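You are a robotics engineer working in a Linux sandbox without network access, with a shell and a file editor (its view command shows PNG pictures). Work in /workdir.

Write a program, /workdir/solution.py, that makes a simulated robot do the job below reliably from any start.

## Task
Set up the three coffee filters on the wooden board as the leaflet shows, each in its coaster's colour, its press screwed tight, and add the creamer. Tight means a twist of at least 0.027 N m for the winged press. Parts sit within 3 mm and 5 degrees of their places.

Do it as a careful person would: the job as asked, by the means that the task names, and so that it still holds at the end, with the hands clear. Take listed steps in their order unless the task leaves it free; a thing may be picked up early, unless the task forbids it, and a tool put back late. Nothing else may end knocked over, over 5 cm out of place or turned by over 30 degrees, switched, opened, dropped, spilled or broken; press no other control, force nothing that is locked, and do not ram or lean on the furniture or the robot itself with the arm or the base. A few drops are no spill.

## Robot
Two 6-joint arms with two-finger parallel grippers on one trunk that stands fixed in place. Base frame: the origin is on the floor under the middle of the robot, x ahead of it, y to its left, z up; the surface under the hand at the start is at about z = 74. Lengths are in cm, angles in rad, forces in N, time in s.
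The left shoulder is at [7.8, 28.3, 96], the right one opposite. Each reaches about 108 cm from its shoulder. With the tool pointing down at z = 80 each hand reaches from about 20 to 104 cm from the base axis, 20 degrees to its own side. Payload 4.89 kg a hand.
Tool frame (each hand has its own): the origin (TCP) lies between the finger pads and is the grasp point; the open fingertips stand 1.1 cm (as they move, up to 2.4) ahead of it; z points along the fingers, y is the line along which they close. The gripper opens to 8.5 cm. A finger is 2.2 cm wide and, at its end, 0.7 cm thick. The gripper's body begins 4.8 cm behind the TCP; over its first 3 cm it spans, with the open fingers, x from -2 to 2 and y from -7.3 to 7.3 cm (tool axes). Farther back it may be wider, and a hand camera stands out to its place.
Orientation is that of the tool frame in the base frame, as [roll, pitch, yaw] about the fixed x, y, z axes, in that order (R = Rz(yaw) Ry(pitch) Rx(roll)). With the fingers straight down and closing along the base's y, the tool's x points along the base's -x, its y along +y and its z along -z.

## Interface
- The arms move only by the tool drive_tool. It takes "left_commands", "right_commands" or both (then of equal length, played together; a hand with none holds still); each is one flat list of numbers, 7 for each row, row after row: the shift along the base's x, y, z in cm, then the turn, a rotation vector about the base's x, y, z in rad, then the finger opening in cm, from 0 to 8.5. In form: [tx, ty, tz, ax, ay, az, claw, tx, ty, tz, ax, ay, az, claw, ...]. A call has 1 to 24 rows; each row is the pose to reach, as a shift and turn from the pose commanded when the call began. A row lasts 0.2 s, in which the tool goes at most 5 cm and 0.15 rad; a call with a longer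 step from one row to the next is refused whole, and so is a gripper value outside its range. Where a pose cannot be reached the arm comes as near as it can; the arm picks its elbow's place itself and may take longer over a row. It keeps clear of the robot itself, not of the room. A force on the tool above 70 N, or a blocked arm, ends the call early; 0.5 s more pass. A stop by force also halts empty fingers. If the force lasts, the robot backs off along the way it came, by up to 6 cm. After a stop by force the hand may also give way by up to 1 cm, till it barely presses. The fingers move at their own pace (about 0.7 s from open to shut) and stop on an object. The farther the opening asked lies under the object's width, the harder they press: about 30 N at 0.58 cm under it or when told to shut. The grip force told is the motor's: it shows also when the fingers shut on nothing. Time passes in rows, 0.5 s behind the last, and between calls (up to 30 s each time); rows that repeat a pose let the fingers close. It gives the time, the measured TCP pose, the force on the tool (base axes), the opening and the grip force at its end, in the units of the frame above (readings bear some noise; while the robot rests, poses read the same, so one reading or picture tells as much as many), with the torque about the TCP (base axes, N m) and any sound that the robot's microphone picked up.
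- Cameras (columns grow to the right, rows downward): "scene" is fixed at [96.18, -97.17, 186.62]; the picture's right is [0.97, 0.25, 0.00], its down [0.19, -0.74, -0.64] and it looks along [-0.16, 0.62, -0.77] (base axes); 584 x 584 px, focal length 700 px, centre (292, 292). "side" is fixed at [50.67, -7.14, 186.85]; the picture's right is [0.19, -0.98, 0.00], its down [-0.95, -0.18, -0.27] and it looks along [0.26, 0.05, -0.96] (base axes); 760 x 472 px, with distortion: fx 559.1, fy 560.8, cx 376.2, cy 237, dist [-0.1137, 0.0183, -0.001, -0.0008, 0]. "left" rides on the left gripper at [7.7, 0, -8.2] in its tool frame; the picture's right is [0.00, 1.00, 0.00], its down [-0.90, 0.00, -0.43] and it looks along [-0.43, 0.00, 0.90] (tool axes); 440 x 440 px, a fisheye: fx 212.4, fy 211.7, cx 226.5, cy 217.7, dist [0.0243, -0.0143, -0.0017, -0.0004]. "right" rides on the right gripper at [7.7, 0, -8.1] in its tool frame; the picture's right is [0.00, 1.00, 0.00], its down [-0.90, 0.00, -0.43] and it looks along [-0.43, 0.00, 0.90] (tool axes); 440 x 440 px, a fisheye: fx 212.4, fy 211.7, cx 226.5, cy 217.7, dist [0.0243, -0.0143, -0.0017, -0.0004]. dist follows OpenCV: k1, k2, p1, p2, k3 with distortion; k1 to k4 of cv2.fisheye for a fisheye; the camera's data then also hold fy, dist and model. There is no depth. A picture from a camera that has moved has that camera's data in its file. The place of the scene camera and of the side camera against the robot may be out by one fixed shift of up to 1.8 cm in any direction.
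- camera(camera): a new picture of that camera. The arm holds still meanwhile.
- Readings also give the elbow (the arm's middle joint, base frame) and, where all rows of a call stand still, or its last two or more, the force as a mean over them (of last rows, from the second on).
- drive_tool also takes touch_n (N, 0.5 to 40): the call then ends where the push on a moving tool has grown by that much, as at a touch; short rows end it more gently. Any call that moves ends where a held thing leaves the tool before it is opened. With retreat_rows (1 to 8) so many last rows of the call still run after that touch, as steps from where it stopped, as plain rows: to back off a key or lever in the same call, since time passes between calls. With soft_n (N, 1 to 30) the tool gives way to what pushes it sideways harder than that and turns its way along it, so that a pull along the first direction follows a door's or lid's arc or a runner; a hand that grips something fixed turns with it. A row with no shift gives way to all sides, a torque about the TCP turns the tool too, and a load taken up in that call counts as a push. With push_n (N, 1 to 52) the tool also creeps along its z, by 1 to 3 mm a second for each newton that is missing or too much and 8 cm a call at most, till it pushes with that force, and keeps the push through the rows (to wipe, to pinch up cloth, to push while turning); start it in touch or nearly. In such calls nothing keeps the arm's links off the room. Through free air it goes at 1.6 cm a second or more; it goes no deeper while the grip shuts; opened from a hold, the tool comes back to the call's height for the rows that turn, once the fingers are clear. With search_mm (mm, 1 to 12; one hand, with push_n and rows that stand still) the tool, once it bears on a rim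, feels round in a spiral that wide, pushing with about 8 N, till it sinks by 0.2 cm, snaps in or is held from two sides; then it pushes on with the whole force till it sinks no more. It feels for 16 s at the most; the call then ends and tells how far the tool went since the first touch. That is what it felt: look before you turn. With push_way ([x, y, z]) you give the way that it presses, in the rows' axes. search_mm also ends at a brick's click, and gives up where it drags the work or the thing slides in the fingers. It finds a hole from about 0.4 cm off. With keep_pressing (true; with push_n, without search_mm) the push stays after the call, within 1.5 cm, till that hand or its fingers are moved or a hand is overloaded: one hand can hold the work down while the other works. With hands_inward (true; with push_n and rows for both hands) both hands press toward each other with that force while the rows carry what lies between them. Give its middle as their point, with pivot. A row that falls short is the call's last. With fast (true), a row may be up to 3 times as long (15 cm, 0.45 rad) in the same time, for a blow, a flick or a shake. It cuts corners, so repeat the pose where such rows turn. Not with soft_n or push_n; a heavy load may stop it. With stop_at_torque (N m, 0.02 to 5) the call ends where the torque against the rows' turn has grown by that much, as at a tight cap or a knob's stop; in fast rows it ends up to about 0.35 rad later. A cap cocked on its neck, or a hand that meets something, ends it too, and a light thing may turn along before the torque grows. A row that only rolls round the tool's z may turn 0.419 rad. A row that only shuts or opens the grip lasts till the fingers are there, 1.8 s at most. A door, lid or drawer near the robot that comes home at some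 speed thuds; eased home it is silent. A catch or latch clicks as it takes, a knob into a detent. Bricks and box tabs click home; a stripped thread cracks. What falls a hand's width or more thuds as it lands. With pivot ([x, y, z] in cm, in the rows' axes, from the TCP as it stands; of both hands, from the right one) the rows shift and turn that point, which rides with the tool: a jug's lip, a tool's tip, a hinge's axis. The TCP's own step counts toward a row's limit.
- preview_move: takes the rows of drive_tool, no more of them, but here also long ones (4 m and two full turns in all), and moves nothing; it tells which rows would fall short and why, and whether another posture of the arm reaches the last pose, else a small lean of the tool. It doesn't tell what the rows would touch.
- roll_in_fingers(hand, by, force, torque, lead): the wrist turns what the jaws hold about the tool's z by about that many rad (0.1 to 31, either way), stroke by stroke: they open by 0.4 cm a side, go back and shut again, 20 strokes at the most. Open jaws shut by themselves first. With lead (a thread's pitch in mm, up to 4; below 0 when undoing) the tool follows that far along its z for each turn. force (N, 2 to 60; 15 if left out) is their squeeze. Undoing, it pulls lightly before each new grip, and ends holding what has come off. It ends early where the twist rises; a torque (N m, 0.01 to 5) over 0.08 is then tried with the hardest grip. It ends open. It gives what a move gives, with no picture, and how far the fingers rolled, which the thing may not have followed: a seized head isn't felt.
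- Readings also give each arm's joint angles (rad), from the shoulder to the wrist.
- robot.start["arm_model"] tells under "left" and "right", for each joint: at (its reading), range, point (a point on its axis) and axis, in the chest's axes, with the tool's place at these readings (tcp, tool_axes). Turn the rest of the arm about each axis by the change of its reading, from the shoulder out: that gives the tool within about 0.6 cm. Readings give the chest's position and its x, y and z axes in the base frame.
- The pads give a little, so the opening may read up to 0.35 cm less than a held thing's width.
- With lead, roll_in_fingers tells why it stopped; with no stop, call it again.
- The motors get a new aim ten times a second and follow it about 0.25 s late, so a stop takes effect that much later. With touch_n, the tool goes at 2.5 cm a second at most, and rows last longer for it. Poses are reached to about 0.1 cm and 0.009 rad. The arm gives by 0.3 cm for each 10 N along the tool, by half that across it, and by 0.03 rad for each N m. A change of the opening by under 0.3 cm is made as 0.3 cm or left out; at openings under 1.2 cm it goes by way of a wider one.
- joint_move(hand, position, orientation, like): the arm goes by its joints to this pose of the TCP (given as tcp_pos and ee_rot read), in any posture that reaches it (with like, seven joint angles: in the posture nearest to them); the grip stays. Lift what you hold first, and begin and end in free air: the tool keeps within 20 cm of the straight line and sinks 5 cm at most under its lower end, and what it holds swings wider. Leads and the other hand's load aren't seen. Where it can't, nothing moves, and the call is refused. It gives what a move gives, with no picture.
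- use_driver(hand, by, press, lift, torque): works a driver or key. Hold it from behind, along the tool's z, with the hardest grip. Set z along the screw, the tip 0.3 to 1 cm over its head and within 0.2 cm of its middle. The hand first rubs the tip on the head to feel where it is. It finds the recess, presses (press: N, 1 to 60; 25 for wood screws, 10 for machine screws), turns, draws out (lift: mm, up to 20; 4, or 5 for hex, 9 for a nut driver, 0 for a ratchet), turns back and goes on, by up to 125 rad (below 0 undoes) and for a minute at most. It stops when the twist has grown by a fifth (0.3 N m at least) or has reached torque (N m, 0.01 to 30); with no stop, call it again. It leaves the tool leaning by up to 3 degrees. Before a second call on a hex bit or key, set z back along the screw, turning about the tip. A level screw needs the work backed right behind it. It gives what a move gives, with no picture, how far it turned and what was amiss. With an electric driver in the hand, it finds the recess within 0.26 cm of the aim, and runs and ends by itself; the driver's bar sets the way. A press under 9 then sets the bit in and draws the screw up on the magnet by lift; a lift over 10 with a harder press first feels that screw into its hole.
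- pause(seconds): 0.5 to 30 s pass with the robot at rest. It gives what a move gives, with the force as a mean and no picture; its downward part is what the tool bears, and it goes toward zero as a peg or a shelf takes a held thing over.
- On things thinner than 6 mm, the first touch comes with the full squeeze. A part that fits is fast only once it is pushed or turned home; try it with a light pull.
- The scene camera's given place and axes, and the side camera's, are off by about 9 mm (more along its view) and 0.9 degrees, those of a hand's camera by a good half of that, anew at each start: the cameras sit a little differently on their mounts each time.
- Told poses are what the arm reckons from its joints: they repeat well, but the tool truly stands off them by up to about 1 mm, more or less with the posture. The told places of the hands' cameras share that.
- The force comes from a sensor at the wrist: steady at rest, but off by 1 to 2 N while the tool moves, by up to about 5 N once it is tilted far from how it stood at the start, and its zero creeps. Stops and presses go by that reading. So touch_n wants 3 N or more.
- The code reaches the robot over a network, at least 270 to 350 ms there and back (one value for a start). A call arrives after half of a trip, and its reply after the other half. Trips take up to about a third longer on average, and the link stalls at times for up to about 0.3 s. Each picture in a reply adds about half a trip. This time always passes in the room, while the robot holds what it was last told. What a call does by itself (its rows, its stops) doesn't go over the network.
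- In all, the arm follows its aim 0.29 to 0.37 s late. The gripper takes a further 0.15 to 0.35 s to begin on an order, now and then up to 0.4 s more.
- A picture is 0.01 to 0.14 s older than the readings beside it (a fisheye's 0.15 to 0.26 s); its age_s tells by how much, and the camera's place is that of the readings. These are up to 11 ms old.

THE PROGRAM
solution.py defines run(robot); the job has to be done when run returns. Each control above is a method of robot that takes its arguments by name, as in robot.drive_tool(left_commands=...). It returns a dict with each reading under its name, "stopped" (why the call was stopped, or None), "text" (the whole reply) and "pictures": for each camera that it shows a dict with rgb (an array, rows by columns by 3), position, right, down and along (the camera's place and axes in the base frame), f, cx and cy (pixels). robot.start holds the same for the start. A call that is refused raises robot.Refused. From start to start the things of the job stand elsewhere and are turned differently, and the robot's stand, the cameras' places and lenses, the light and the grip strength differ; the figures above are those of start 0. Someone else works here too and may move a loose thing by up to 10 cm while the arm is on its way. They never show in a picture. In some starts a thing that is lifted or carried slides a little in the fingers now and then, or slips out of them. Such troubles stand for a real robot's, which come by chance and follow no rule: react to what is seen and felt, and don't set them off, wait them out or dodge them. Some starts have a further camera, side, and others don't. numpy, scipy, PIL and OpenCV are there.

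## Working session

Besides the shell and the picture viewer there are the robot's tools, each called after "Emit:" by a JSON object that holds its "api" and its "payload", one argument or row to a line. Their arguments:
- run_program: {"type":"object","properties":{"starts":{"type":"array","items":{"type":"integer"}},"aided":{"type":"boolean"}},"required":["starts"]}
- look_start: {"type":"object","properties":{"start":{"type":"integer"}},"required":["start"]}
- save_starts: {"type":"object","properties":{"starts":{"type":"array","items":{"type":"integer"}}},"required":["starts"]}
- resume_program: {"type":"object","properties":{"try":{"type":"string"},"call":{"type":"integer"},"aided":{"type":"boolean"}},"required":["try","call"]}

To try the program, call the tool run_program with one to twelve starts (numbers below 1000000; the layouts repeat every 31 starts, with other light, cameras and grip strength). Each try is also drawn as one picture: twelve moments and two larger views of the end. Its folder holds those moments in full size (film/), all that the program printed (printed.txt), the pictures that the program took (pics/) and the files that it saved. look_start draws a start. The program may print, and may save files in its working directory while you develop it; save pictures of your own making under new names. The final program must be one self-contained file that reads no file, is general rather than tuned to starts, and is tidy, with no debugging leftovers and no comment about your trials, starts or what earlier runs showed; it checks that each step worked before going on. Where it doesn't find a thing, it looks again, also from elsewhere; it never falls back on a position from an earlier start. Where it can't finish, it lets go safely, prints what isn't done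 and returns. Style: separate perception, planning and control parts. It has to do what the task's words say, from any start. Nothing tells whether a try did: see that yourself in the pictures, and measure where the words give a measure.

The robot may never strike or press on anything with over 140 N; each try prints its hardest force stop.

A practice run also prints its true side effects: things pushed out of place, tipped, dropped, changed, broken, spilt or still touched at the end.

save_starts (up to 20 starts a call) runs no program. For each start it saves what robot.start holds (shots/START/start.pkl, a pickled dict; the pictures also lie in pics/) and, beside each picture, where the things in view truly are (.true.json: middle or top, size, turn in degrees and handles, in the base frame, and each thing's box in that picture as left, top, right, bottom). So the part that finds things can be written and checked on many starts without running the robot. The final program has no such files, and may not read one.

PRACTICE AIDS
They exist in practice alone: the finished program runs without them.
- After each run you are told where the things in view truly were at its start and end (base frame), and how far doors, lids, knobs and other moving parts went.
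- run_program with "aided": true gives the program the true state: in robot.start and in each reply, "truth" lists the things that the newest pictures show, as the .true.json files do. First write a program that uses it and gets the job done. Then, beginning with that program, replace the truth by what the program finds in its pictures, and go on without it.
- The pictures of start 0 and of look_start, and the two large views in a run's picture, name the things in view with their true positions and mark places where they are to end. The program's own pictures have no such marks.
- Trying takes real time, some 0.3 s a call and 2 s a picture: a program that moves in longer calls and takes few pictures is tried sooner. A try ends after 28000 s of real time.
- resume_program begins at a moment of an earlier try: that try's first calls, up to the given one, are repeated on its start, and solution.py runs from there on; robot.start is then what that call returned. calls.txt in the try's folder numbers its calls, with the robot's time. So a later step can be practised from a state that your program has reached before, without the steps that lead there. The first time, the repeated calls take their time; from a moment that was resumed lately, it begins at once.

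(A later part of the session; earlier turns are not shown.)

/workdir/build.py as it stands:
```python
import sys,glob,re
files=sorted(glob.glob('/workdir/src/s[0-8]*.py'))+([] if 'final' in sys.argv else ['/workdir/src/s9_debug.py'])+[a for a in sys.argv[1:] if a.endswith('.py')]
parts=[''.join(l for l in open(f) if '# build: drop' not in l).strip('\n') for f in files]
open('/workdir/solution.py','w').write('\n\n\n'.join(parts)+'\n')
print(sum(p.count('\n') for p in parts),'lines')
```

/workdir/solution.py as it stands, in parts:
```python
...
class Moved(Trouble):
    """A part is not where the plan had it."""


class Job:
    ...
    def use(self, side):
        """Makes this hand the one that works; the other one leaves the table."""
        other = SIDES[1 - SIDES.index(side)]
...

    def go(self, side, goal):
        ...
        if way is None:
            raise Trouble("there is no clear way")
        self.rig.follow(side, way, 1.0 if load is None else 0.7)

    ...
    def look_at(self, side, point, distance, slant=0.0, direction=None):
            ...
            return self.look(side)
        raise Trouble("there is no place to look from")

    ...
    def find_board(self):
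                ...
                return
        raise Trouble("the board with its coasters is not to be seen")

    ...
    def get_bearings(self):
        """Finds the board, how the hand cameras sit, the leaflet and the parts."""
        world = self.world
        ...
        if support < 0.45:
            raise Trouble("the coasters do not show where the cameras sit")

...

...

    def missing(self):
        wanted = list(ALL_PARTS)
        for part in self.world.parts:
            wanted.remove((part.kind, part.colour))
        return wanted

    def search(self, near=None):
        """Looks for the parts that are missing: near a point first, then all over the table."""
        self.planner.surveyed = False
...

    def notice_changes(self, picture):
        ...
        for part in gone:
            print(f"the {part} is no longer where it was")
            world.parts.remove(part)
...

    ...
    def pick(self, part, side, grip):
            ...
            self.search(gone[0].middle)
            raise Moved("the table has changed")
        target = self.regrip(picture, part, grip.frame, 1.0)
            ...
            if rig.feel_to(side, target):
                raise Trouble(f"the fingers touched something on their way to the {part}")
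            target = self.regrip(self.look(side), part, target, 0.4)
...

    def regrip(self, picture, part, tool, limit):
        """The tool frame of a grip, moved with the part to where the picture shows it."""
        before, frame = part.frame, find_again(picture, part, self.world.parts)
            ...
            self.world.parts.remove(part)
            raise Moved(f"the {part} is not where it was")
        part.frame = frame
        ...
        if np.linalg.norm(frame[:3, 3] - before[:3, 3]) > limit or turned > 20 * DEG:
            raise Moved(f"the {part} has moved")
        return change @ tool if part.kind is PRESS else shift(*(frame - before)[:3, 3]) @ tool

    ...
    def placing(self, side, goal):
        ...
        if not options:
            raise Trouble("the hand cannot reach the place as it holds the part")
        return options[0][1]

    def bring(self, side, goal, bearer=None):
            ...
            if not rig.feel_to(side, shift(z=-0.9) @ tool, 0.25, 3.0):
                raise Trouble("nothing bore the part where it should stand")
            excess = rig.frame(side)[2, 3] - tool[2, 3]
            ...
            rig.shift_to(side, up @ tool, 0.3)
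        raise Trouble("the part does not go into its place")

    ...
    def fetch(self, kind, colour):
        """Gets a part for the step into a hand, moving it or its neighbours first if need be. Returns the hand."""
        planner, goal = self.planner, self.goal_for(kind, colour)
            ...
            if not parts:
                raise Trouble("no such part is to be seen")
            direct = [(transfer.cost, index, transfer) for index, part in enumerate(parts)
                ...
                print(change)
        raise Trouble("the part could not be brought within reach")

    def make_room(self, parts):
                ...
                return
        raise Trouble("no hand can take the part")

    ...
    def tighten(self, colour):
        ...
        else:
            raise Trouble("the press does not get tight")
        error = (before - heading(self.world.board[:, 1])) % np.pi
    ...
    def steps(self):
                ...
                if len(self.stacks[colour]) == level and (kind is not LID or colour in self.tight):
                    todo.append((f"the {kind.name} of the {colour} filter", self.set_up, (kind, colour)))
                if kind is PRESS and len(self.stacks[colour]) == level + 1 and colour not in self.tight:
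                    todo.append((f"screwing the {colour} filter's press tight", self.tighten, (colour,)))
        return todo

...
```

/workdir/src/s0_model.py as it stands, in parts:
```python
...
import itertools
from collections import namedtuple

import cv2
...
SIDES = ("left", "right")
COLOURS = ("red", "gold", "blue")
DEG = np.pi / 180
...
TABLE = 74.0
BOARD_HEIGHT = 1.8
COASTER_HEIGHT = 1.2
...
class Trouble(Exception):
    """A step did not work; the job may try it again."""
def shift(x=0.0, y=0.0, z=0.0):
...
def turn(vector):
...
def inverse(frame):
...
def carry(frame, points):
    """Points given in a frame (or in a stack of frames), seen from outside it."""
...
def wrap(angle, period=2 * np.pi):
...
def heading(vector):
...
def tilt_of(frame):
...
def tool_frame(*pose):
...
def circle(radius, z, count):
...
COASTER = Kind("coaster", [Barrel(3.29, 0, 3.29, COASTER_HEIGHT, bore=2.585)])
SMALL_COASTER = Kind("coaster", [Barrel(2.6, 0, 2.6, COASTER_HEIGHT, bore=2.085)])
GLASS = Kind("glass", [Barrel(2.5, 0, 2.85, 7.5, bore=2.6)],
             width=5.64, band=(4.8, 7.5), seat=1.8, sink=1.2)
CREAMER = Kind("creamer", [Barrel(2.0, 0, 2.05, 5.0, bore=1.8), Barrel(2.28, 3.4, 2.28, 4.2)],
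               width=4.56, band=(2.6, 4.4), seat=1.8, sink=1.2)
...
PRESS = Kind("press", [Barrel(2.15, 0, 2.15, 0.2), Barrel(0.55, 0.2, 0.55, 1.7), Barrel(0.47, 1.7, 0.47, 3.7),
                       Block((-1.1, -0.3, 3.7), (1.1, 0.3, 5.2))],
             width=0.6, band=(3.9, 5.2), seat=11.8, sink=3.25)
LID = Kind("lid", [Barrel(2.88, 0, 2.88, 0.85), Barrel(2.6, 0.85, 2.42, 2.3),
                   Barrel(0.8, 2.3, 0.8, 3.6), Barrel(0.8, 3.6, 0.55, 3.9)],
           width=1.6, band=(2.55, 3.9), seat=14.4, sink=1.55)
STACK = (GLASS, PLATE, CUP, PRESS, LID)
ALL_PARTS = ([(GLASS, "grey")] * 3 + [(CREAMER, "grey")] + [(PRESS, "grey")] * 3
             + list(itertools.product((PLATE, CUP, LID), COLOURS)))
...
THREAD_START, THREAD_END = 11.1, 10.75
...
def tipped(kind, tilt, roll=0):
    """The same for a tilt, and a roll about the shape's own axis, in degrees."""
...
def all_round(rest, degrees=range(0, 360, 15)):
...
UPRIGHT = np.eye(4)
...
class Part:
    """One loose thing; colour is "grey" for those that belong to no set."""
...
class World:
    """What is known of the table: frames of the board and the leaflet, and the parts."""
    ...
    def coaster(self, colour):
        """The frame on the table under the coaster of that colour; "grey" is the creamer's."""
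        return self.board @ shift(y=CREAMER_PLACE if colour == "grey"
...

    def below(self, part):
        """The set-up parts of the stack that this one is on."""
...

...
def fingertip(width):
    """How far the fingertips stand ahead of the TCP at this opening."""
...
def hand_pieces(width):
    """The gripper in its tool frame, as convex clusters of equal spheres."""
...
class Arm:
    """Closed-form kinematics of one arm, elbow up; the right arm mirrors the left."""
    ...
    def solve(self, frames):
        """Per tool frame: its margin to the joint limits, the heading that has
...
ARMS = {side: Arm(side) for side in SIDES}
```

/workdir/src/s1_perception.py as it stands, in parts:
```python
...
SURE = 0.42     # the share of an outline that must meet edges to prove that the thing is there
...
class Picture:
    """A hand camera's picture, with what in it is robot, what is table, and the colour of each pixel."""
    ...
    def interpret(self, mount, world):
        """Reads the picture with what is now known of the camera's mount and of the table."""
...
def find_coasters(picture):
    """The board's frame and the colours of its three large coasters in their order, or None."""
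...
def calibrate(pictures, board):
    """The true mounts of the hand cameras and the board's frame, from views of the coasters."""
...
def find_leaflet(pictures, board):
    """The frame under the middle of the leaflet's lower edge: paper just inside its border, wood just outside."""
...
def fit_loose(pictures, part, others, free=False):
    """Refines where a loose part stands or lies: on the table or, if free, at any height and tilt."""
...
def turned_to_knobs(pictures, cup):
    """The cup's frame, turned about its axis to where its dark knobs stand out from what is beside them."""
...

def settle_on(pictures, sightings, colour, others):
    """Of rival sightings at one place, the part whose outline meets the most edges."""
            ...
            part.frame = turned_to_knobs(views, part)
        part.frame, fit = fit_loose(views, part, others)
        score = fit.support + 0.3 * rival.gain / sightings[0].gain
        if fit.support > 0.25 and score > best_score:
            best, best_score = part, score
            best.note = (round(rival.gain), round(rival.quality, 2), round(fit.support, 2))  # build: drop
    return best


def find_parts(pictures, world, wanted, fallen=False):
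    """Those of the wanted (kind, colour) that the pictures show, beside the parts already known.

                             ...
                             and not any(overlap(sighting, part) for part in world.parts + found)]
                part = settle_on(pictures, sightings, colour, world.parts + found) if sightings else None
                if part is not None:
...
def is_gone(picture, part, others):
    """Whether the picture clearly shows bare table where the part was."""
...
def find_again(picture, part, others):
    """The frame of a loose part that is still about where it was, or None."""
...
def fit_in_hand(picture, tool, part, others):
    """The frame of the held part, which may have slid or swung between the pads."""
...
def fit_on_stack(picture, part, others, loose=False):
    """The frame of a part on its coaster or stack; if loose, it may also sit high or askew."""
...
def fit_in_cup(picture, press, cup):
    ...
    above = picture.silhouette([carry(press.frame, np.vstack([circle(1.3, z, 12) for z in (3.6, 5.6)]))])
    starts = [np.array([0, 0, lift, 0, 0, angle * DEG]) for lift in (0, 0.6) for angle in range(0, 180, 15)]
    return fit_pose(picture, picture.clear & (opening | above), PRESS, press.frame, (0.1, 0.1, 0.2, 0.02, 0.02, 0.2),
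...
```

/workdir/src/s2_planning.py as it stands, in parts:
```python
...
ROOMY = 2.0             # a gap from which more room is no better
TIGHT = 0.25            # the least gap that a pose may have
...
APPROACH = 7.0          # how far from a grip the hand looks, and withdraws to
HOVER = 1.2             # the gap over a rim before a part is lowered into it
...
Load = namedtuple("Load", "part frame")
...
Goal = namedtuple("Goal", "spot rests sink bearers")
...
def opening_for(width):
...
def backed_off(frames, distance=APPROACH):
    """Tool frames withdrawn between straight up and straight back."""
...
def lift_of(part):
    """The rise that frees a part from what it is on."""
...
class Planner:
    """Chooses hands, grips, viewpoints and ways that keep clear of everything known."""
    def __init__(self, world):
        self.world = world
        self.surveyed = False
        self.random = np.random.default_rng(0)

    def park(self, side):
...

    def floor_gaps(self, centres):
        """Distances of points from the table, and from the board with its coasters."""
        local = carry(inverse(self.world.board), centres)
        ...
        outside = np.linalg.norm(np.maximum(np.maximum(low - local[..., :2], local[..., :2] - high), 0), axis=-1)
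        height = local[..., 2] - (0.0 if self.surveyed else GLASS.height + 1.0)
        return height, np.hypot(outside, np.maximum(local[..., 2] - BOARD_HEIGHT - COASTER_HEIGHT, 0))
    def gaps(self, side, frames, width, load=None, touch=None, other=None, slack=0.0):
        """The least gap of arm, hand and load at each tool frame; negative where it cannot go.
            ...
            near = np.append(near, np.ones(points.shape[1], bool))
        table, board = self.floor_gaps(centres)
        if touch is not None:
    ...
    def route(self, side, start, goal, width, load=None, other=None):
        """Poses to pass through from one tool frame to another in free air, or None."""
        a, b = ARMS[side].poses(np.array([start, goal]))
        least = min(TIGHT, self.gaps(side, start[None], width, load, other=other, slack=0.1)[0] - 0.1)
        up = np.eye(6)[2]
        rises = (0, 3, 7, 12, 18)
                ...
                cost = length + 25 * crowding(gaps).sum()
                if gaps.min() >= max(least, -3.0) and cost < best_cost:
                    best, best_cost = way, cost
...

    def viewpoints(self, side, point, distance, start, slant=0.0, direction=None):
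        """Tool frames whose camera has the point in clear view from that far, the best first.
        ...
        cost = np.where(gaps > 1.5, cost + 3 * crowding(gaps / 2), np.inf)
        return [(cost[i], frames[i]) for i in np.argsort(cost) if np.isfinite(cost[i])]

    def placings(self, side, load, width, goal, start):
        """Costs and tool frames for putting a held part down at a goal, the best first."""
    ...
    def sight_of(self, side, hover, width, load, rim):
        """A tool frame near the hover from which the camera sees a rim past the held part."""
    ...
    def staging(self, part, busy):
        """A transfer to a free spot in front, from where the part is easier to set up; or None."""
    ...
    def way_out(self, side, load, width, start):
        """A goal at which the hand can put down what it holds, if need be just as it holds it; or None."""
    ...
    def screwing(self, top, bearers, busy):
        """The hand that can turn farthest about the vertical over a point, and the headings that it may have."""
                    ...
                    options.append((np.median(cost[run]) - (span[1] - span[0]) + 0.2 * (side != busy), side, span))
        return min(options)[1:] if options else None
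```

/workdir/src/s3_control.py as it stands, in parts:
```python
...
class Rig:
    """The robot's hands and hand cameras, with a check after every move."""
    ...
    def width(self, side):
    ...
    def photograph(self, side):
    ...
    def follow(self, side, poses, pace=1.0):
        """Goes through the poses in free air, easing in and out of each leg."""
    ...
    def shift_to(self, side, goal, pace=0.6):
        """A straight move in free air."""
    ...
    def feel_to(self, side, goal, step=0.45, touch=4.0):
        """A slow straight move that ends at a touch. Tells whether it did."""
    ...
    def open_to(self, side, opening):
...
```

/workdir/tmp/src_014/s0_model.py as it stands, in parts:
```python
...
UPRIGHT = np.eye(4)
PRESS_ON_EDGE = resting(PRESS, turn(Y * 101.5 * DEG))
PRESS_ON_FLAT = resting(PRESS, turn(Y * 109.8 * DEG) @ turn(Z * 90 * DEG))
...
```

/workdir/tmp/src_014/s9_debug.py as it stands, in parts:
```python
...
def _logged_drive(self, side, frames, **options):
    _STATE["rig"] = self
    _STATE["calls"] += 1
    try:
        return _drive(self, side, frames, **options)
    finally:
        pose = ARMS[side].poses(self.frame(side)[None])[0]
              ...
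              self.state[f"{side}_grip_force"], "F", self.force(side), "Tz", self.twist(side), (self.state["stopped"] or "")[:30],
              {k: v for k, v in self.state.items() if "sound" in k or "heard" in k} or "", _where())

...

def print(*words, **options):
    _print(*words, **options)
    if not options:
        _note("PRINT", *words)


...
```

```bash
cd /workdir && cat > src/s4_job.py <<'EOF'
from s1_perception import *  # build: drop
from s3_control import *  # build: drop

# ============================================================================
# The job
# ============================================================================

# Views of the coasters that show how a hand camera sits: slant, and heading from the arm's own.
CALIBRATION_VIEWS = ((0, 0), (0, 75), (35, 30), (35, -35), (0, -75))
# Points of the table, from the middle coaster, that each hand looks at to find the parts.
SURVEY_POINTS = {"left": ((-12, 16), (-8, 40), (18, 40), (14, 14)),
                 "right": ((14, -14), (22, -42), (-8, -45), (-12, -18))}
TRIES = 4
TIGHT_TWIST = 0.027
PUSH, HARD_PUSH = 14.0, 22.0    # N; the push on a press keeps its cup from turning along too soon


class Moved(Trouble):
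    """A part is not where the plan had it."""


class Job:
    def __init__(self, robot):
        self.rig, self.world = Rig(robot), World()
        self.planner = Planner(self.world)
        self.mounts = {side: np.eye(4) for side in SIDES}
        self.loads = dict.fromkeys(SIDES)
        self.busy = "right"
        self.stacks = {colour: [] for colour in (*COLOURS, "grey")}
        self.tight = set()

    # ---- moving and looking ------------------------------------------------

    def use(self, side):
        """Makes this hand the one that works; the other one leaves the table."""
        other = SIDES[1 - SIDES.index(side)]
        if np.linalg.norm((self.rig.frame(other) - self.planner.park(other))[:3]) > 1.0:
            self.go(other, self.planner.park(other))
        self.busy = side

    def go(self, side, goal):
        load = self.loads[side]
        way = self.planner.route(side, self.rig.frame(side), goal, max(self.rig.width(side), self.rig.opening[side]),
                                 load, self.rig.frame(SIDES[1 - SIDES.index(side)]))
        if way is None:
            raise Trouble("there is no clear way")
        self.rig.follow(side, way, 1.0 if load is None else 0.7)

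    def look(self, side):
        pieces = []
        for hand in SIDES:
            frame, load = self.rig.frame(hand), self.loads[hand]
            own = hand_pieces(self.rig.width(hand))
            pieces += [(carry(frame, piece.centres), piece.radius) for piece in (own[:-3] if hand == side else own)]
            arm = ARMS[hand].solve(frame[None])[2][0]
            pieces += [(centre[None], radius + 0.5) for centre, radius in zip(arm, Arm.RADII)]
            if load is not None:
                load.part.frame = frame @ load.frame
        return Picture(self.rig.photograph(side), pieces, self.mounts[side], self.world)

    def look_at(self, side, point, distance, slant=0.0, direction=None):
        self.use(side)
        views = self.planner.viewpoints(side, point, distance, self.rig.frame(side), slant, direction)
        if not views:
            raise Trouble("there is no place to look from")
        self.go(side, views[0])
        self.rig.open_to(side, 8.5)
        return self.look(side)

    def circle_round(self, point, distance, count):
        """Yields views of a point, one from above and the others from different sides."""
        side = self.busy if abs(point[1]) < 25 else SIDES[int(point[1] < 0)]
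        own = heading(point[:2] - Arm.BASE[:2] * [1, ARMS[side].sign])
        for slant, direction in ((12, None), (35, own + 45 * DEG), (35, own - 45 * DEG))[:count]:
            yield self.look_at(side, point, distance, slant * DEG, direction)

    # ---- getting to know the table -----------------------------------------

    def find_board(self):
        for side in SIDES:
            start = self.rig.frame(side)
            self.rig.shift_to(side, tool_frame(min(start[0, 3], 60), np.clip(start[1, 3], -25, 25), 103), 1.0)
        self.rig.shift_to("left", self.planner.park("left"), 1.0)
        for x, y, angle in ((70, -5, 0), (68, -5, 40), (74, -15, 0), (62, 5, 20)):
            self.rig.shift_to("right", tool_frame(x, y, 100, angle * DEG), 1.0)
            found = find_coasters(self.look("right"))
            if found:
                self.world.board, self.world.colours = found
                return
        raise Trouble("the board with its coasters is not to be seen")

    def survey(self, side, distance=34, slant=0.0):
        return [self.look_at(side, (self.world.board @ shift(*point))[:3, 3], distance, slant)
                for point in SURVEY_POINTS[side]]

    def get_bearings(self):
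        """Finds the board, how the hand cameras sit, the leaflet and the parts."""
        world = self.world
        if world.board is None:
            self.find_board()
        row = carry(world.board, np.array([[0, -3.5, BOARD_HEIGHT + COASTER_HEIGHT]]))[0]
        rings, views = {}, {}
        for side in SIDES[::-1]:
            own = -25 * ARMS[side].sign
            rings[side] = [self.look_at(side, row, 24, slant * DEG, (own + angle) * DEG)
                           for slant, angle in CALIBRATION_VIEWS]
            views[side] = rings[side] + self.survey(side)
        board, mounts, support = calibrate(rings, world.board)
        if support < SURE:
            raise Trouble("the coasters do not show where the cameras sit")
        world.board, self.mounts = board, mounts

        def interpreted():
            for side in SIDES:
                for picture in views[side]:
                    picture.interpret(self.mounts[side], world)
            return views["left"] + views["right"]

        world.leaflet = find_leaflet(interpreted(), world.board)
        world.parts = []
        world.parts += find_parts(interpreted(), world, ALL_PARTS)
        self.search()

    def search(self, near=None):
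        """Looks for the parts that are missing: near a point first, then all over the table."""
        world, pictures = self.world, []
        rounds = [partial(self.circle_round, np.append(near[:2], TABLE), 32, 2)] if near is not None else []
        rounds += [partial(self.survey, side, distance, slant * DEG) for distance, slant in ((34, 0), (28, 30))
                   for side in sorted(SIDES, key=lambda side: side != self.busy)]
        for take_pictures in rounds:
            if not world.missing():
                break
            self.planner.surveyed = False
            for picture in take_pictures():
                self.forget_gone(picture)
                pictures.append(picture)
            for part in find_parts(pictures, world, world.missing(), fallen=True):
                close = list(self.circle_round(part.middle, 24, 3))
                world.parts += find_parts(close, world, world.missing(), fallen=True)
        self.planner.surveyed = True

    def forget_gone(self, picture):
        """Forgets the loose parts that the picture no longer shows at their places, and returns them."""
        parts = self.world.parts
        gone = [part for part in parts if not part.placed and part.on_table and is_gone(picture, part, parts)]
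        for part in gone:
            print(f"the {part} is no longer where it was")
            parts.remove(part)
        return gone

    # ---- taking and putting ------------------------------------------------

    def pick(self, part, side, grip):
        rig = self.rig
        self.use(side)
        if rig.opening[side] < opening_for(grip.width):
            rig.open_to(side, opening_for(grip.width))
        self.go(side, backed_off(grip.frame))
        picture = self.look(side)
        if gone := self.forget_gone(picture):
            raise Moved("the table has changed", gone[0].middle)
        target = self.regrip(picture, part, grip.frame, 1.0)
        rig.open_to(side, opening_for(grip.width))
        rig.shift_to(side, backed_off(target, 5.0))
        try:
            if rig.feel_to(side, target):
                raise Trouble(f"the fingers touched something on their way to the {part}")
            target = self.regrip(self.look(side), part, target, 0.5)
            if np.linalg.norm((target - rig.frame(side))[:3, 3]) > 0.15:
                rig.feel_to(side, target, 0.1)
            rig.close_on(side, grip.width)
        except Trouble:
            rig.shift_to(side, backed_off(rig.frame(side)))
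            raise
        tool, lift = rig.frame(side), lift_of(part)
        held = inverse(tool) @ part.frame
        gripped = held @ shift(z=np.mean(part.kind.band) if grip.firm else part.kind.height / 2)
        self.loads[side] = Load(part, shift(y=-gripped[1, 3]) @ held)
        rig.shift_to(side, lift @ tool, 0.3)

    def regrip(self, picture, part, tool, limit):
        """The tool frame of a grip, moved with the part to where the picture shows it."""
        middle, bearing = part.middle, part.bearing
        frame = find_again(picture, part, self.world.parts)
        if frame is None:
            self.world.parts.remove(part)
            raise Moved(f"the {part} is not where it was", middle)
        part.frame = frame
        turned = wrap(part.bearing - bearing, np.pi)
        if np.linalg.norm(part.middle - middle) > limit or abs(turned) > 20 * DEG:
            raise Moved(f"the {part} has moved", part.middle)
        return shift(*part.middle) @ turn(Z * turned * (part.lying or part.kind is PRESS)) @ shift(*-middle) @ tool

    def measure_load(self, side, picture):
        load, tool = self.loads[side], self.rig.frame(side)
        frame, fit = fit_in_hand(picture, tool, load.part, self.world.parts)
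        if fit.support > 0.3:
            load.part.frame = frame
            self.loads[side] = Load(load.part, inverse(tool) @ frame)

    def bring(self, side, goal, bearer=None):
        """Lowers the held part onto the goal until it bears. Returns the frame that the part has there."""
        rig, up = self.rig, shift(z=goal.sink + HOVER)
        options = self.planner.placings(side, self.loads[side], rig.width(side), goal, rig.frame(side))
        if not options:
            raise Trouble("the hand cannot reach the place as it holds the part")
        tool = options[0][1]
        place = tool @ self.loads[side].frame
        if bearer is not None:
            rim = carry(bearer.frame, circle(2.6, bearer.kind.height, 16))
            self.go(side, self.planner.sight_of(side, up @ tool, rig.width(side), self.loads[side], rim))
            picture = self.look(side)
            self.measure_load(side, picture)
            self.locate(picture, bearer)
            place[:2, 3] = bearer.frame[:2, 3]
        self.go(side, up @ place @ inverse(self.loads[side].frame))
        for offset in np.vstack([np.zeros((2, 3)), circle(0.15, 0, 6)[[0, 3, 1, 4, 2, 5]]]):
            self.measure_load(side, self.look(side))
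            tool = shift(*offset) @ place @ inverse(self.loads[side].frame)
            rig.shift_to(side, shift(z=goal.sink + 0.6) @ tool, 0.3)
            if not rig.feel_to(side, shift(z=-0.9) @ tool, 0.25, 3.0):
                raise Trouble("nothing bore the part where it should stand")
            if rig.frame(side)[2, 3] - tool[2, 3] < (0.35 if bearer else 0.8):
                return place
            rig.shift_to(side, up @ tool, 0.3)
        raise Trouble("the part does not go into its place")

    def locate(self, picture, part):
        """Corrects where a coaster or a set-up part stands."""
        frame, fit = fit_on_stack(picture, part, self.world.parts)
        if fit.support < 0.35:
            raise Trouble(f"the {part} is not to be seen at its place")
        part.frame = shift(*(frame - part.frame)[:2, 3]) @ part.frame

    def release(self, side, frame):
        self.loads[side].part.frame = frame
        self.loads[side] = None
        self.rig.open_to(side, min(8.5, self.rig.width(side) + 1.4))
        self.rig.shift_to(side, backed_off(self.rig.frame(side), APPROACH - 1), 0.4)

    def put_aside(self, side, goal):
        part = self.loads[side].part
        self.release(side, self.bring(side, goal))
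        if tilt_of(part.frame) > 5 * DEG and (part.kind is not PRESS or abs(part.frame[2, 0]) < 0.9):
            self.world.parts.remove(part)
            self.search(part.middle)

    def fetch(self, kind, colour):
        """Gets a part for the step into a hand, moving it or its neighbours first if need be. Returns the hand."""
        goal = self.goal_for(kind, colour)
        for _ in range(6):
            if not self.world.loose(kind, colour):
                self.search()
            parts = self.world.loose(kind, colour)
            if not parts:
                raise Trouble("no such part is to be seen")
            direct = [(transfer.cost, index, transfer) for index, part in enumerate(parts)
                      if (transfer := self.planner.transfer(part, [goal], self.busy))]
            try:
                if direct:
                    _, index, transfer = min(direct)
                    self.pick(parts[index], transfer.side, transfer.grip)
                    return transfer.side
                self.make_room(parts)
            except Moved as change:
                message, point = change.args
                print(message)
                self.search(point)
        raise Trouble("the part could not be brought within reach")

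    def make_room(self, parts):
        """Moves one of the parts to a free spot or, if none can be taken, a near neighbour."""
        neighbours = sorted((other for other in self.world.parts if not other.placed and other not in parts),
                            key=lambda other: min(np.linalg.norm(other.middle - part.middle) for part in parts))
        for part in parts + neighbours[:3]:
            if transfer := self.planner.staging(part, self.busy):
                self.pick(part, transfer.side, transfer.grip)
                self.put_aside(transfer.side, transfer.goal)
                return
        raise Trouble("no hand can take the part")

    # ---- checking the stacks -----------------------------------------------

    def seat_of(self, kind, colour):
        return self.world.coaster(colour) @ shift(z=kind.seat)

    def goal_for(self, kind, colour):
        return Goal(self.seat_of(kind, colour), all_round(UPRIGHT), kind.sink, tuple(self.stacks[colour]))

    def next_kind(self, colour):
        kinds = (CREAMER,) if colour == "grey" else STACK
        return next(iter(kinds[len(self.stacks[colour]):]), None)

    def add(self, part, colour):
        part.placed = True
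        self.stacks[colour].append(part)

    def confirm(self, colour, pictures):
        """Whether any of the pictures shows the top part of a stack sitting right.

        If none does, the part counts as loose again where it is seen, or else as missing.
        """
        stack, seen = self.stacks[colour], []
        part = stack[-1]
        for picture in pictures:
            frame, fit = (fit_in_cup(picture, part, stack[2]) if part.kind is PRESS
                          else fit_on_stack(picture, part, self.world.parts, loose=True))
            if fit.support >= SURE:
                if sits_right(part.kind, inverse(self.seat_of(part.kind, colour)) @ frame):
                    return True
                seen.append((fit.support, frame))
        stack.pop().placed = False
        if part.kind is PRESS:
            self.tight.discard(colour)
        if seen:
            part.frame = max(seen, key=lambda entry: entry[0])[1]
        else:
            self.world.parts.remove(part)
        return False

    def views_of(self, colour):
        stack = self.stacks[colour]
        height = stack[-1].middle[2] - TABLE + 2.0 if stack else BOARD_HEIGHT + COASTER_HEIGHT
        return self.circle_round((self.world.coaster(colour) @ shift(z=height))[:3, 3], 23, 3)

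    def inspect(self, colour):
        """Brings what is known of a stack up to date, also when a part has dropped onto it."""
        while self.stacks[colour] and not self.confirm(colour, self.views_of(colour)):
            print(f"the top of the {colour} stack is not as it should be")
        kind = self.next_kind(colour)
        for tint in {colour, "grey"}:
            if (kind, tint) in self.world.missing():
                part = Part(kind, tint, self.seat_of(kind, colour))
                self.world.parts.append(part)
                self.add(part, colour)
                self.confirm(colour, self.views_of(colour))

    # ---- the steps ---------------------------------------------------------

    def set_up(self, kind, colour):
        stack = self.stacks[colour]
        side = self.fetch(kind, colour)
        part = self.loads[side].part
        coaster = Part(SMALL_COASTER if kind is CREAMER else COASTER, colour,
                       self.world.coaster(colour) @ shift(z=BOARD_HEIGHT))
        place = self.bring(side, self.goal_for(kind, colour), stack[:3][-1] if stack else coaster)
        self.add(part, colour)
        self.release(side, place)
        if kind is not PRESS and not self.confirm(colour, itertools.chain([self.look(side)], self.views_of(colour))):
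            raise Trouble("it does not sit right")

    def tighten(self, colour):
        """Screws a press down until its cup turns along against more than the twist asked for."""
        rig, stack = self.rig, self.stacks[colour]
        cup, press = stack[2:4]
        height = TABLE + THREAD_START + PRESS.band[0] + fingertip(PRESS.width)
        side, span = self.planner.screwing(np.append(cup.frame[:2, 3], height), stack, self.busy)
        self.use(side)
        self.go(side, Winder(rig, side, np.append(cup.frame[:2, 3], height), span, press.bearing).frame(3.2))
        rig.open_to(side, Winder.OPENING)
        picture = self.look(side)
        self.locate(picture, cup)
        press.frame = shift(*(cup.frame - press.frame)[:2, 3]) @ press.frame
        frame, fit = fit_in_cup(picture, press, cup)
        if fit.support < SURE or not sits_right(PRESS, inverse(self.seat_of(PRESS, colour)) @ frame):
            raise Trouble("the press is not to be seen upright in its cup")
        axis = (cup.frame + self.world.coaster(colour))[:2, 3] / 2
        winder = Winder(rig, side, np.append(axis, height), span, heading(frame[:, 0]))
        try:
            winder.take_hold()
            self.screw_down(winder, cup)
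            self.tight.add(colour)
            self.align(winder, cup)
        finally:
            winder.let_go()
            press.frame = shift(*axis, TABLE + THREAD_END) @ turn(Z * winder.angle)

    def knobs(self, side, cup):
        cup.frame = turned_to_knobs([self.look(side)], cup)
        return cup.bearing

    def screw_down(self, winder, cup):
        winder.wind(4.5 * np.pi, PUSH)
        push, followed, before = PUSH, 0, self.knobs(winder.side, cup)
        for _ in range(16):
            twist = winder.wind(np.pi / 2, push)
            after = self.knobs(winder.side, cup)
            followed = followed + 1 if abs(wrap(before - after, np.pi)) > 65 * DEG else 0
            print("SCREW", round(wrap(before - after, np.pi) / DEG), round(twist, 3), push)  # debug
            if followed >= 2 and twist > 1.5 * TIGHT_TWIST:
                return
            push, before = HARD_PUSH if followed >= 2 else push, after
        raise Trouble("the press does not get tight")

    def align(self, winder, cup):
        """Turns the tight press on, and its cup with it, until the knobs point along the board."""
        for _ in range(5):
            error = (cup.bearing - heading(self.world.board[:, 1])) % np.pi
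            if abs(wrap(error, np.pi)) < 2.5 * DEG:
                return
            winder.wind(error - 12 * DEG if error > 30 * DEG else error, PUSH)
            self.knobs(winder.side, cup)

    def steps(self):
        """The next step of each stack that is not finished, in the leaflet's order."""
        todo = []
        for colour in self.world.colours[:2] + ("grey",) + self.world.colours[2:]:
            kind = self.next_kind(colour)
            if kind is LID and colour not in self.tight:
                todo.append(Step(STACK.index(PRESS), f"screwing the {colour} filter's press tight",
                                 partial(self.tighten, colour)))
            elif kind is CREAMER:
                todo.append(Step(0, "the creamer", partial(self.set_up, kind, colour)))
            elif kind is not None:
                todo.append(Step(STACK.index(kind), f"the {kind.name} of the {colour} filter",
                                 partial(self.set_up, kind, colour)))
        return sorted(todo, key=lambda step: step.level)

    # ---- coping with trouble -----------------------------------------------

    def recover(self):
        """After a trouble: an empty hand, clear of everything, and the table near it known again."""
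        rig, side = self.rig, self.busy
        point, load = rig.frame(side)[:3, 3], self.loads[side]
        if load is not None and rig.held[side] is not None:
            self.put_down(side)
        elif load is not None:
            self.loads[side] = None
            self.world.parts.remove(load.part)
            rig.open_to(side, rig.opening[side] + 1.6 if rig.opening[side] < 6.9 else 8.5)
        if rig.frame(side)[2, 3] < TABLE + 22:
            rig.shift_to(side, self.planner.retreat(side, rig.frame(side), rig.width(side)), 0.4)
        self.planner.surveyed = False
        for colour in self.stacks:
            if np.linalg.norm(self.world.coaster(colour)[:2, 3] - point[:2]) < 12:
                self.inspect(colour)
        if not self.world.missing():
            self.forget_gone(next(self.circle_round(np.append(point[:2], TABLE), 28, 1)))
        self.search(point)

    def put_down(self, side):
        """Puts what the hand holds onto a free spot or, failing that, straight down."""
        rig, part = self.rig, self.loads[side].part
        rig.shift_to(side, shift(z=part.kind.sink + HOVER) @ rig.frame(side), 0.3)
        self.measure_load(side, self.look(side))
        goal = self.planner.way_out(side, self.loads[side], rig.width(side), rig.frame(side))
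        if goal is not None:
            self.put_aside(side, goal)
        else:
            rig.feel_to(side, shift(z=TABLE - rig.frame(side)[2, 3]) @ rig.frame(side))
            self.release(side, rig.frame(side) @ self.loads[side].frame)

    @staticmethod
    def attempt(name, action, tries=1):
        for _ in range(tries):
            try:
                action()
                return True
            except Trouble as trouble:
                print(f"trouble with {name}: {trouble.args[0]}")
        return False

    def work(self):
        """Does the steps, then checks the stacks and mends what is amiss."""
        failures = Counter()
        for _ in range(3):
            while todo := [step for step in self.steps() if failures[step.name] < TRIES]:
                if self.attempt(todo[0].name, todo[0].action):
                    print("done:", todo[0].name)
                else:
                    failures[todo[0].name] += 1
                    self.attempt("clearing up", self.recover, 3)
            before = [step.name for step in self.steps()]
            for colour in self.stacks:
                self.attempt(f"checking the {colour} stack", partial(self.inspect, colour), 2)
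            if [step.name for step in self.steps()] == before:
                return

    def do(self):
        if not self.attempt("finding the things", self.get_bearings, 3):
            print("NOT DONE: the whole job")
            return
        self.work()
        for side in SIDES:
            self.attempt("moving the hands clear", partial(self.use, side), 2)
        for step in self.steps():
            print(f"NOT DONE: {step.name}, and what comes after it there")


Step = namedtuple("Step", "level name action")


def run(robot):
    Job(robot).do()
EOF
python3 - <<'EOF'
def sub(path, old, new, count=1):
    s=open(path).read()
    assert s.count(old)>=1, (path, old[:60])
    open(path,'w').write(s.replace(old,new,count))
def between(path, start, end, new):
    s=open(path).read(); i=s.index(start); j=s.index(end,i) if end else len(s)
    open(path,'w').write(s[:i]+new+s[j:])
M='/workdir/src/s0_model.py'; P='/workdir/src/s1_perception.py'; L='/workdir/src/s2_planning.py'
sub(M,'from collections import namedtuple\n','from collections import Counter, namedtuple\nfrom functools import partial\n')
sub(M,'''    def below(self, part):''','''    def missing(self):
        """The (kind, colour) of the parts whose places are not known."""
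        return list((Counter(ALL_PARTS) - Counter((part.kind, part.colour) for part in self.parts)).elements())

    def loose(self, kind, colour):
        return [part for part in self.parts if part.kind is kind and not part.placed and part.colour in (colour, "grey")]

    def below(self, part):''')
sub(P,'''    starts = [np.array([0, 0, lift, 0, 0, angle * DEG]) for lift in (0, 0.6) for angle in range(0, 180, 15)]''',
'''    starts = [np.array([0, 0, TABLE + level - press.frame[2, 3], 0, 0, angle * DEG])
              for level in (THREAD_START, THREAD_END, PRESS.seat) for angle in range(0, 180, 15)]''')
s=open(P).read().rstrip('\n')+'''


def sits_right(kind, offset):
    """Whether a part that stands so far off its seat is home; a press may be anywhere on its thread."""
    lowest = THREAD_END - PRESS.seat if kind is PRESS else 0.0
    return (np.linalg.norm(offset[:2, 3]) < 0.55 and lowest - 0.4 < offset[2, 3] < 0.35
            and tilt_of(offset) < 4.5 * DEG)
'''
open(P,'w').write(s)
sub(P,'def settle_on(pictures, sightings, colour, others):','def settle_on(pictures, sightings, colour, others, fallen):')
sub(P,'''        part.frame, fit = fit_loose(views, part, others)
''','''        part.frame, fit = fit_loose(views, part, others)
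        if fallen and len(views) > 1 and fit.support < 0.5:
            frame, leaning = fit_loose(views, part, others, free=True)
            if leaning.support > fit.support + 0.12:
                part.frame, fit = frame, leaning._replace(support=leaning.support - 0.08)
''')
sub(P,"settle_on(pictures, sightings, colour, world.parts + found) if","settle_on(pictures, sightings, colour, world.parts + found, fallen) if")
sub(L,"return [(cost[i], frames[i]) for i in np.argsort(cost) if np.isfinite(cost[i])]\n\n    def placings","return [frames[i] for i in np.argsort(cost) if np.isfinite(cost[i])]\n\n    def placings")
sub(L,"        return min(options)[1:] if options else None","        if not options:\n            raise Trouble(\"no hand can turn the press\")\n        return min(options)[1:]")
sub(L,'''    def viewpoints(''','''    def retreat(self, side, start, width):
        """The roomiest of the tool frames that lie a straight withdrawal away."""
        ends = np.array([backed_off(start), shift(z=APPROACH) @ start, start @ shift(z=-APPROACH)])
        return ends[np.minimum(self.gaps(side, ends, width, slack=0.07), ROOMY).argmax()]

    def viewpoints(''')
D='/workdir/src/s9_debug.py'
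sub(D,'''    _STATE["rig"] = self
    _STATE["calls"] += 1
''','''    _STATE["rig"] = self
    _STATE["calls"] += 1
    if _STATE["calls"] > 1000:
        raise RuntimeError("too many calls")
''')
sub(D,'''{k: v for k, v in self.state.items() if "sound" in k or "heard" in k} or "", _where())''','''[l for l in self.state["text"].splitlines() if any(w in l for w in ("sound", "heard", "thud", "crack", "click", "microphone"))] or "", _where())''')
sub(D,'''def print(*words''','''_knobs, _fit_in_cup = Job.knobs, fit_in_cup


def _logged_knobs(self, side, cup):
    result = _knobs(self, side, cup)
    _versus("knobs", cup, self.rig.last_truth)
    _versus("knobs", [s for s in self.stacks.values() if cup in s][0][3], self.rig.last_truth)
    return result


def fit_in_cup(picture, press, cup):
    frame, fit = _fit_in_cup(picture, press, cup)
    _note("   INCUP", frame[:3, 3].round(2), "support", round(fit.support, 2), fit.count)
    _versus("incup", Part(PRESS, "grey", frame), _STATE["rig"].last_truth)
    return frame, fit


Job.knobs = _logged_knobs


def print(*words''')
sub(D,'''    _print(*words, **options)
    if not options:''','''    if options or not str(words[0]).startswith(("done:", "SCREW")):
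        _print(*words, **options)
    if not options:''')
sub('/workdir/dev/plan_test.py','PRESS_ON_EDGE','tipped(PRESS,101.5)')
EOF
sed -i "s/if '# build: drop' not in l/if '# build: drop' not in l and not ('final' in sys.argv and '# debug' in l)/" build.py; python3 build.py && python3 -c "import solution"; cat dev/t_plan.py; cat dev/mock.py | head -60
```

```text
2084 lines
"""planning-only dry run of the whole job on a layout"""
from prep import *
import time
def dry(w,verbose=True):
    pl=Planner(w); pl.surveyed=True; stacks={c:[] for c in (*COLOURS,'grey')}; busy='left'; log=[]; fails=[]
    steps=[(GLASS,'red'),(GLASS,'gold'),(CREAMER,'grey'),(GLASS,'blue')]+[(k,c) for k in STACK[1:] for c in COLOURS]
    for kind,colour in steps:
        goal=Goal(w.coaster(colour)@shift(z=kind.seat),all_round(UPRIGHT),kind.sink,tuple(stacks[colour]))
        for n in range(5):
            parts=[p for p in w.parts if p.kind is kind and not p.placed and p.colour in(colour,'grey')]
            d=[(t.cost,i,t) for i,p in enumerate(parts) if (t:=pl.transfer(p,[goal],busy))]
            if d: _,i,t=min(d); part=parts[i]
            else:
                nb=sorted((o for o in w.parts if not o.placed and o not in parts),key=lambda o:min(np.linalg.norm(o.middle-p.middle) for p in parts))
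                for part in parts+nb[:3]:
                    t=pl.staging(part,busy)
                    if t: break
                if not t: break
            load=Load(part,inverse(t.grip.frame)@part.frame); f=pl.placings(t.side,load,t.grip.width,t.goal,t.grip.frame)[0][1]
            ps=ARMS[t.side].poses(np.array([t.grip.frame,f]))
            log.append(f"{'' if d else '*'}{part.kind.name[-5:]}:{t.side[0]}{ps[0,4]/DEG:.0f}{'' if d else '/w%.1f'%t.grip.width}({t.cost:.0f})")
            if pl.route(t.side,pl.park(t.side),backed_off(t.grip.frame),8.5) is None: log.append('NOROUTE')
            part.frame=f@load.frame; busy=t.side
            if d: part.placed=True; stacks[colour].append(part); break
        if not d:
            fails.append(f'{parts[0]} at {parts[0].middle[:2]} yaw {heading(parts[0].frame[:,2])/DEG:.0f}'); part=parts[0]; part.frame=goal.spot; part.placed=True; stacks[colour].append(part)
        if kind is PRESS:
            c=pl.screwing(np.append(goal.spot[:2,3],TABLE+THREAD_START+4.15+2.44),stacks[colour],busy)
            if c is None: fails.append('screw '+colour)
            else: log.append(f'S{c[0][0]}{(c[1][1]-c[1][0])/DEG:.0f}'); busy=c[0]
    return log,fails
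if __name__=='__main__':
  for run in sys.argv[1:]:
    P,w,T=survey(run); w.parts=T; t=time.time(); log,fails=dry(w)
    print(run,' '.join(log),'FAILS',fails,round(time.time()-t),flush=True)
"""kinematic mock of the robot for dry runs"""
import sys,pickle; sys.path[:0]=['/workdir/src','/workdir/tmp','/workdir/dev']
from s4_job import *
class Mock:
    class Refused(Exception): pass
    def __init__(s,n):
        s.start=pickle.load(open(f'/workdir/shots/{n}/start.pkl','rb')); s.st=dict(s.start); s.st['stopped']=None; s.calls=0
    def drive_tool(s,left_commands=None,right_commands=None,**kw):
        side='left' if left_commands else 'right'; r=np.array(left_commands or right_commands).reshape(-1,7)
        assert len(r)<=24
        d=np.diff(np.vstack([np.zeros(7),r]),axis=0); assert np.linalg.norm(d[:,:3],axis=1).max()<=5 and np.linalg.norm(d[:,3:6],axis=1).max()<=.15,d
        st=dict(s.st); st[side+'_tcp_pos']=list(st[side+'_tcp_pos']+r[-1,:3])
        st[side+'_ee_rot']=list((Rotation.from_rotvec(r[-1,3:6])*Rotation.from_euler('xyz',st[side+'_ee_rot'])).as_euler('xyz'))
        st[side+'_grip_width']=r[-1,6]; st['time_s']+=.2*len(r)+.9; s.st=st; s.calls+=1; return st
    def camera(s,camera): return {'pictures':s.start['pictures']}
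if __name__=='__main__':
    import s4_job,time
    np.set_printoptions(precision=1,suppress=True,linewidth=200)
    for y0 in(-9.5,6):
        s4_job.find_coasters=lambda p:(shift(73,y0,74),COLOURS)
        s4_job.calibrate=lambda r,b:(b,{},0)
        m=Mock(0); j=Job(m); ol=j.look
        def look(side): 
            print(side,ARMS[side].poses(j.rig.frame(side)[None])[0]/[1,1,1,DEG,DEG,DEG],round(m.st['time_s'])); return ol(side)
        j.look=look; t=time.time(); j.get_bearings(); print('cpu',time.time()-t)
```

```bash
cd /workdir && python3 - <<'EOF'
def sub(path, old, new, count=1):
    s=open(path).read()
    assert s.count(old)>=1, (path, old[:60])
    open(path,'w').write(s.replace(old,new,count))
J='/workdir/src/s4_job.py'; L='/workdir/src/s2_planning.py'; M='/workdir/src/s0_model.py'
sub(J,"            self.planner.surveyed = False\n            for picture","            for picture")
sub(J,"        self.planner.surveyed = True\n","")
sub(J,"        self.planner.surveyed = False\n","")
sub(L,"        self.surveyed = False\n","        self.wary = True\n")
sub(L,"(0.0 if self.surveyed else GLASS.height + 1.0)","(GLASS.height + 1.0 if wary else 0.0)")
sub(L,'''    def floor_gaps(self, centres):
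        """Distances of points from the table, and from the board with its coasters."""''','''    def floor_gaps(self, centres, wary):
        """Distances of points from the table (if wary, from what may stand on it) and from the board."""''')
sub(L,"        self.wary = True\n","        self.wary = False\n")
sub(L,"self.floor_gaps(centres)","self.floor_gaps(centres, self.wary and touch is None)")
sub(J,'''        self.use(side)
        views = self.planner.viewpoints(side, point, distance, self.rig.frame(side), slant, direction)
        if not views:
            raise Trouble("there is no place to look from")
        self.go(side, views[0])
''','''        self.planner.wary = True
        try:
            self.use(side)
            views = self.planner.viewpoints(side, point, distance, self.rig.frame(side), slant, direction)
            if not views:
                raise Trouble("there is no place to look from")
            self.go(side, views[0])
        finally:
            self.planner.wary = False
''')
sub(L,"self.wary and touch is None)","self.wary)")
sub(L,"if gaps.min() >= max(least, -3.0) and cost < best_cost:","if gaps.min() >= max(least, -9.0) and cost < best_cost:")
sub(L,"        self.wary = False\n","        self.wary = False   # whether to stay above anything that may stand on the table unknown\n")
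sub('/workdir/dev/t_plan.py',"pl.surveyed=True; ","")
sub('/workdir/dev/t_plan.py',"+4.15+2.44","+3.9+2.44")
EOF
python3 build.py && cd dev && OMP_NUM_THREADS=1 timeout 500 python3 t_plan.py 013_start1 013_start4; cat t_survey.py; OMP_NUM_THREADS=1 timeout 300 python3 t_survey.py 013_start3 013_start5
```

```text
2085 lines
013_start1 glass:l-0(1) glass:l15(1) eamer:l15(2) glass:l25(2) plate:r-0(1) plate:r-0(0) plate:l-0(1) cup:r15(2) cup:r-0(1) cup:r15(1) press:r37(1) Sr335 *press:r-1/w4.3(4) press:r-48(2) Sr335 *press:r-13/w0.6(2) press:r37(1) Sr335 lid:l-0(1) lid:l-0(0) lid:l35(3) FAILS [] 15
013_start4 glass:l-0(1) glass:l-0(1) eamer:l15(2) glass:l25(2) plate:r-0(1) plate:r-0(0) plate:r15(1) cup:r-0(1) cup:r-0(1) cup:r-0(1) press:r-47(1) Sr335 press:r-38(8) Sr340 *press:r-18/w4.3(4) press:r37(2) Sr335 lid:r-0(0) lid:r-0(0) lid:l15(1) FAILS [] 13
from prep import *
import time
for run in sys.argv[1:]:
    t=time.time(); P,w,T=survey(run); t1=time.time()
    F=find_parts(P,w,ALL_PARTS); l=inverse(w.board)@w.leaflet
    print(run,'leaflet',l[:2,3],round(heading(l[:,0])/DEG,1),len(F),*compare(F,T),'t %.1f %.1f'%(t1-t,time.time()-t1),flush=True)
    print('   ',{k.name:np.min([f.note for f in F if f.kind is k],0).tolist() for k in RESTS})
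013_start3 leaflet [25.7 -3.5] 3.7 16 [] 0.17 t 2.8 3.4
    {'glass': [4055.0, 0.95, 0.57], 'creamer': [2581.0, 0.94, 0.68], 'drip plate': [4489.0, 0.97, 0.68], 'cup': [2144.0, 0.68, 0.57], 'lid': [2455.0, 0.89, 0.61], 'press': [320.0, 0.73, 0.56]}
013_start5 leaflet [25.6 -8.3] 1.2 16 [] 0.14 t 3.0 3.7
    {'glass': [3062.0, 0.94, 0.6], 'creamer': [2757.0, 0.93, 0.67], 'drip plate': [2866.0, 0.94, 0.73], 'cup': [2046.0, 0.63, 0.65], 'lid': [1932.0, 0.81, 0.64], 'press': [379.0, 0.78, 0.62]}
```

```bash
cd /workdir && python3 - <<'EOF'
def sub(path, old, new, count=1):
    s=open(path).read()
    assert s.count(old)>=1, (path, old[:60])
    open(path,'w').write(s.replace(old,new,count))
L='/workdir/src/s2_planning.py'
sub(L,"        least = min(TIGHT, self.gaps(side, start[None], width, load, other=other, slack=0.1)[0] - 0.1)\n","")
sub(L,"                if gaps.min() >= max(least, -9.0) and cost < best_cost:","                needed = np.clip(np.maximum.accumulate(gaps) - 0.15, -9.0, TIGHT - 0.1)\n                if (gaps >= needed).all() and cost < best_cost:")
sub(L,'''"""Poses to pass through from one tool frame to another in free air, or None."""''','''"""Poses to pass through from one tool frame to another in free air, or None.

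        A hand that starts too near to something has to get away from it and stay away.
        """''')
EOF
python3 build.py
```

```text
2088 lines
```

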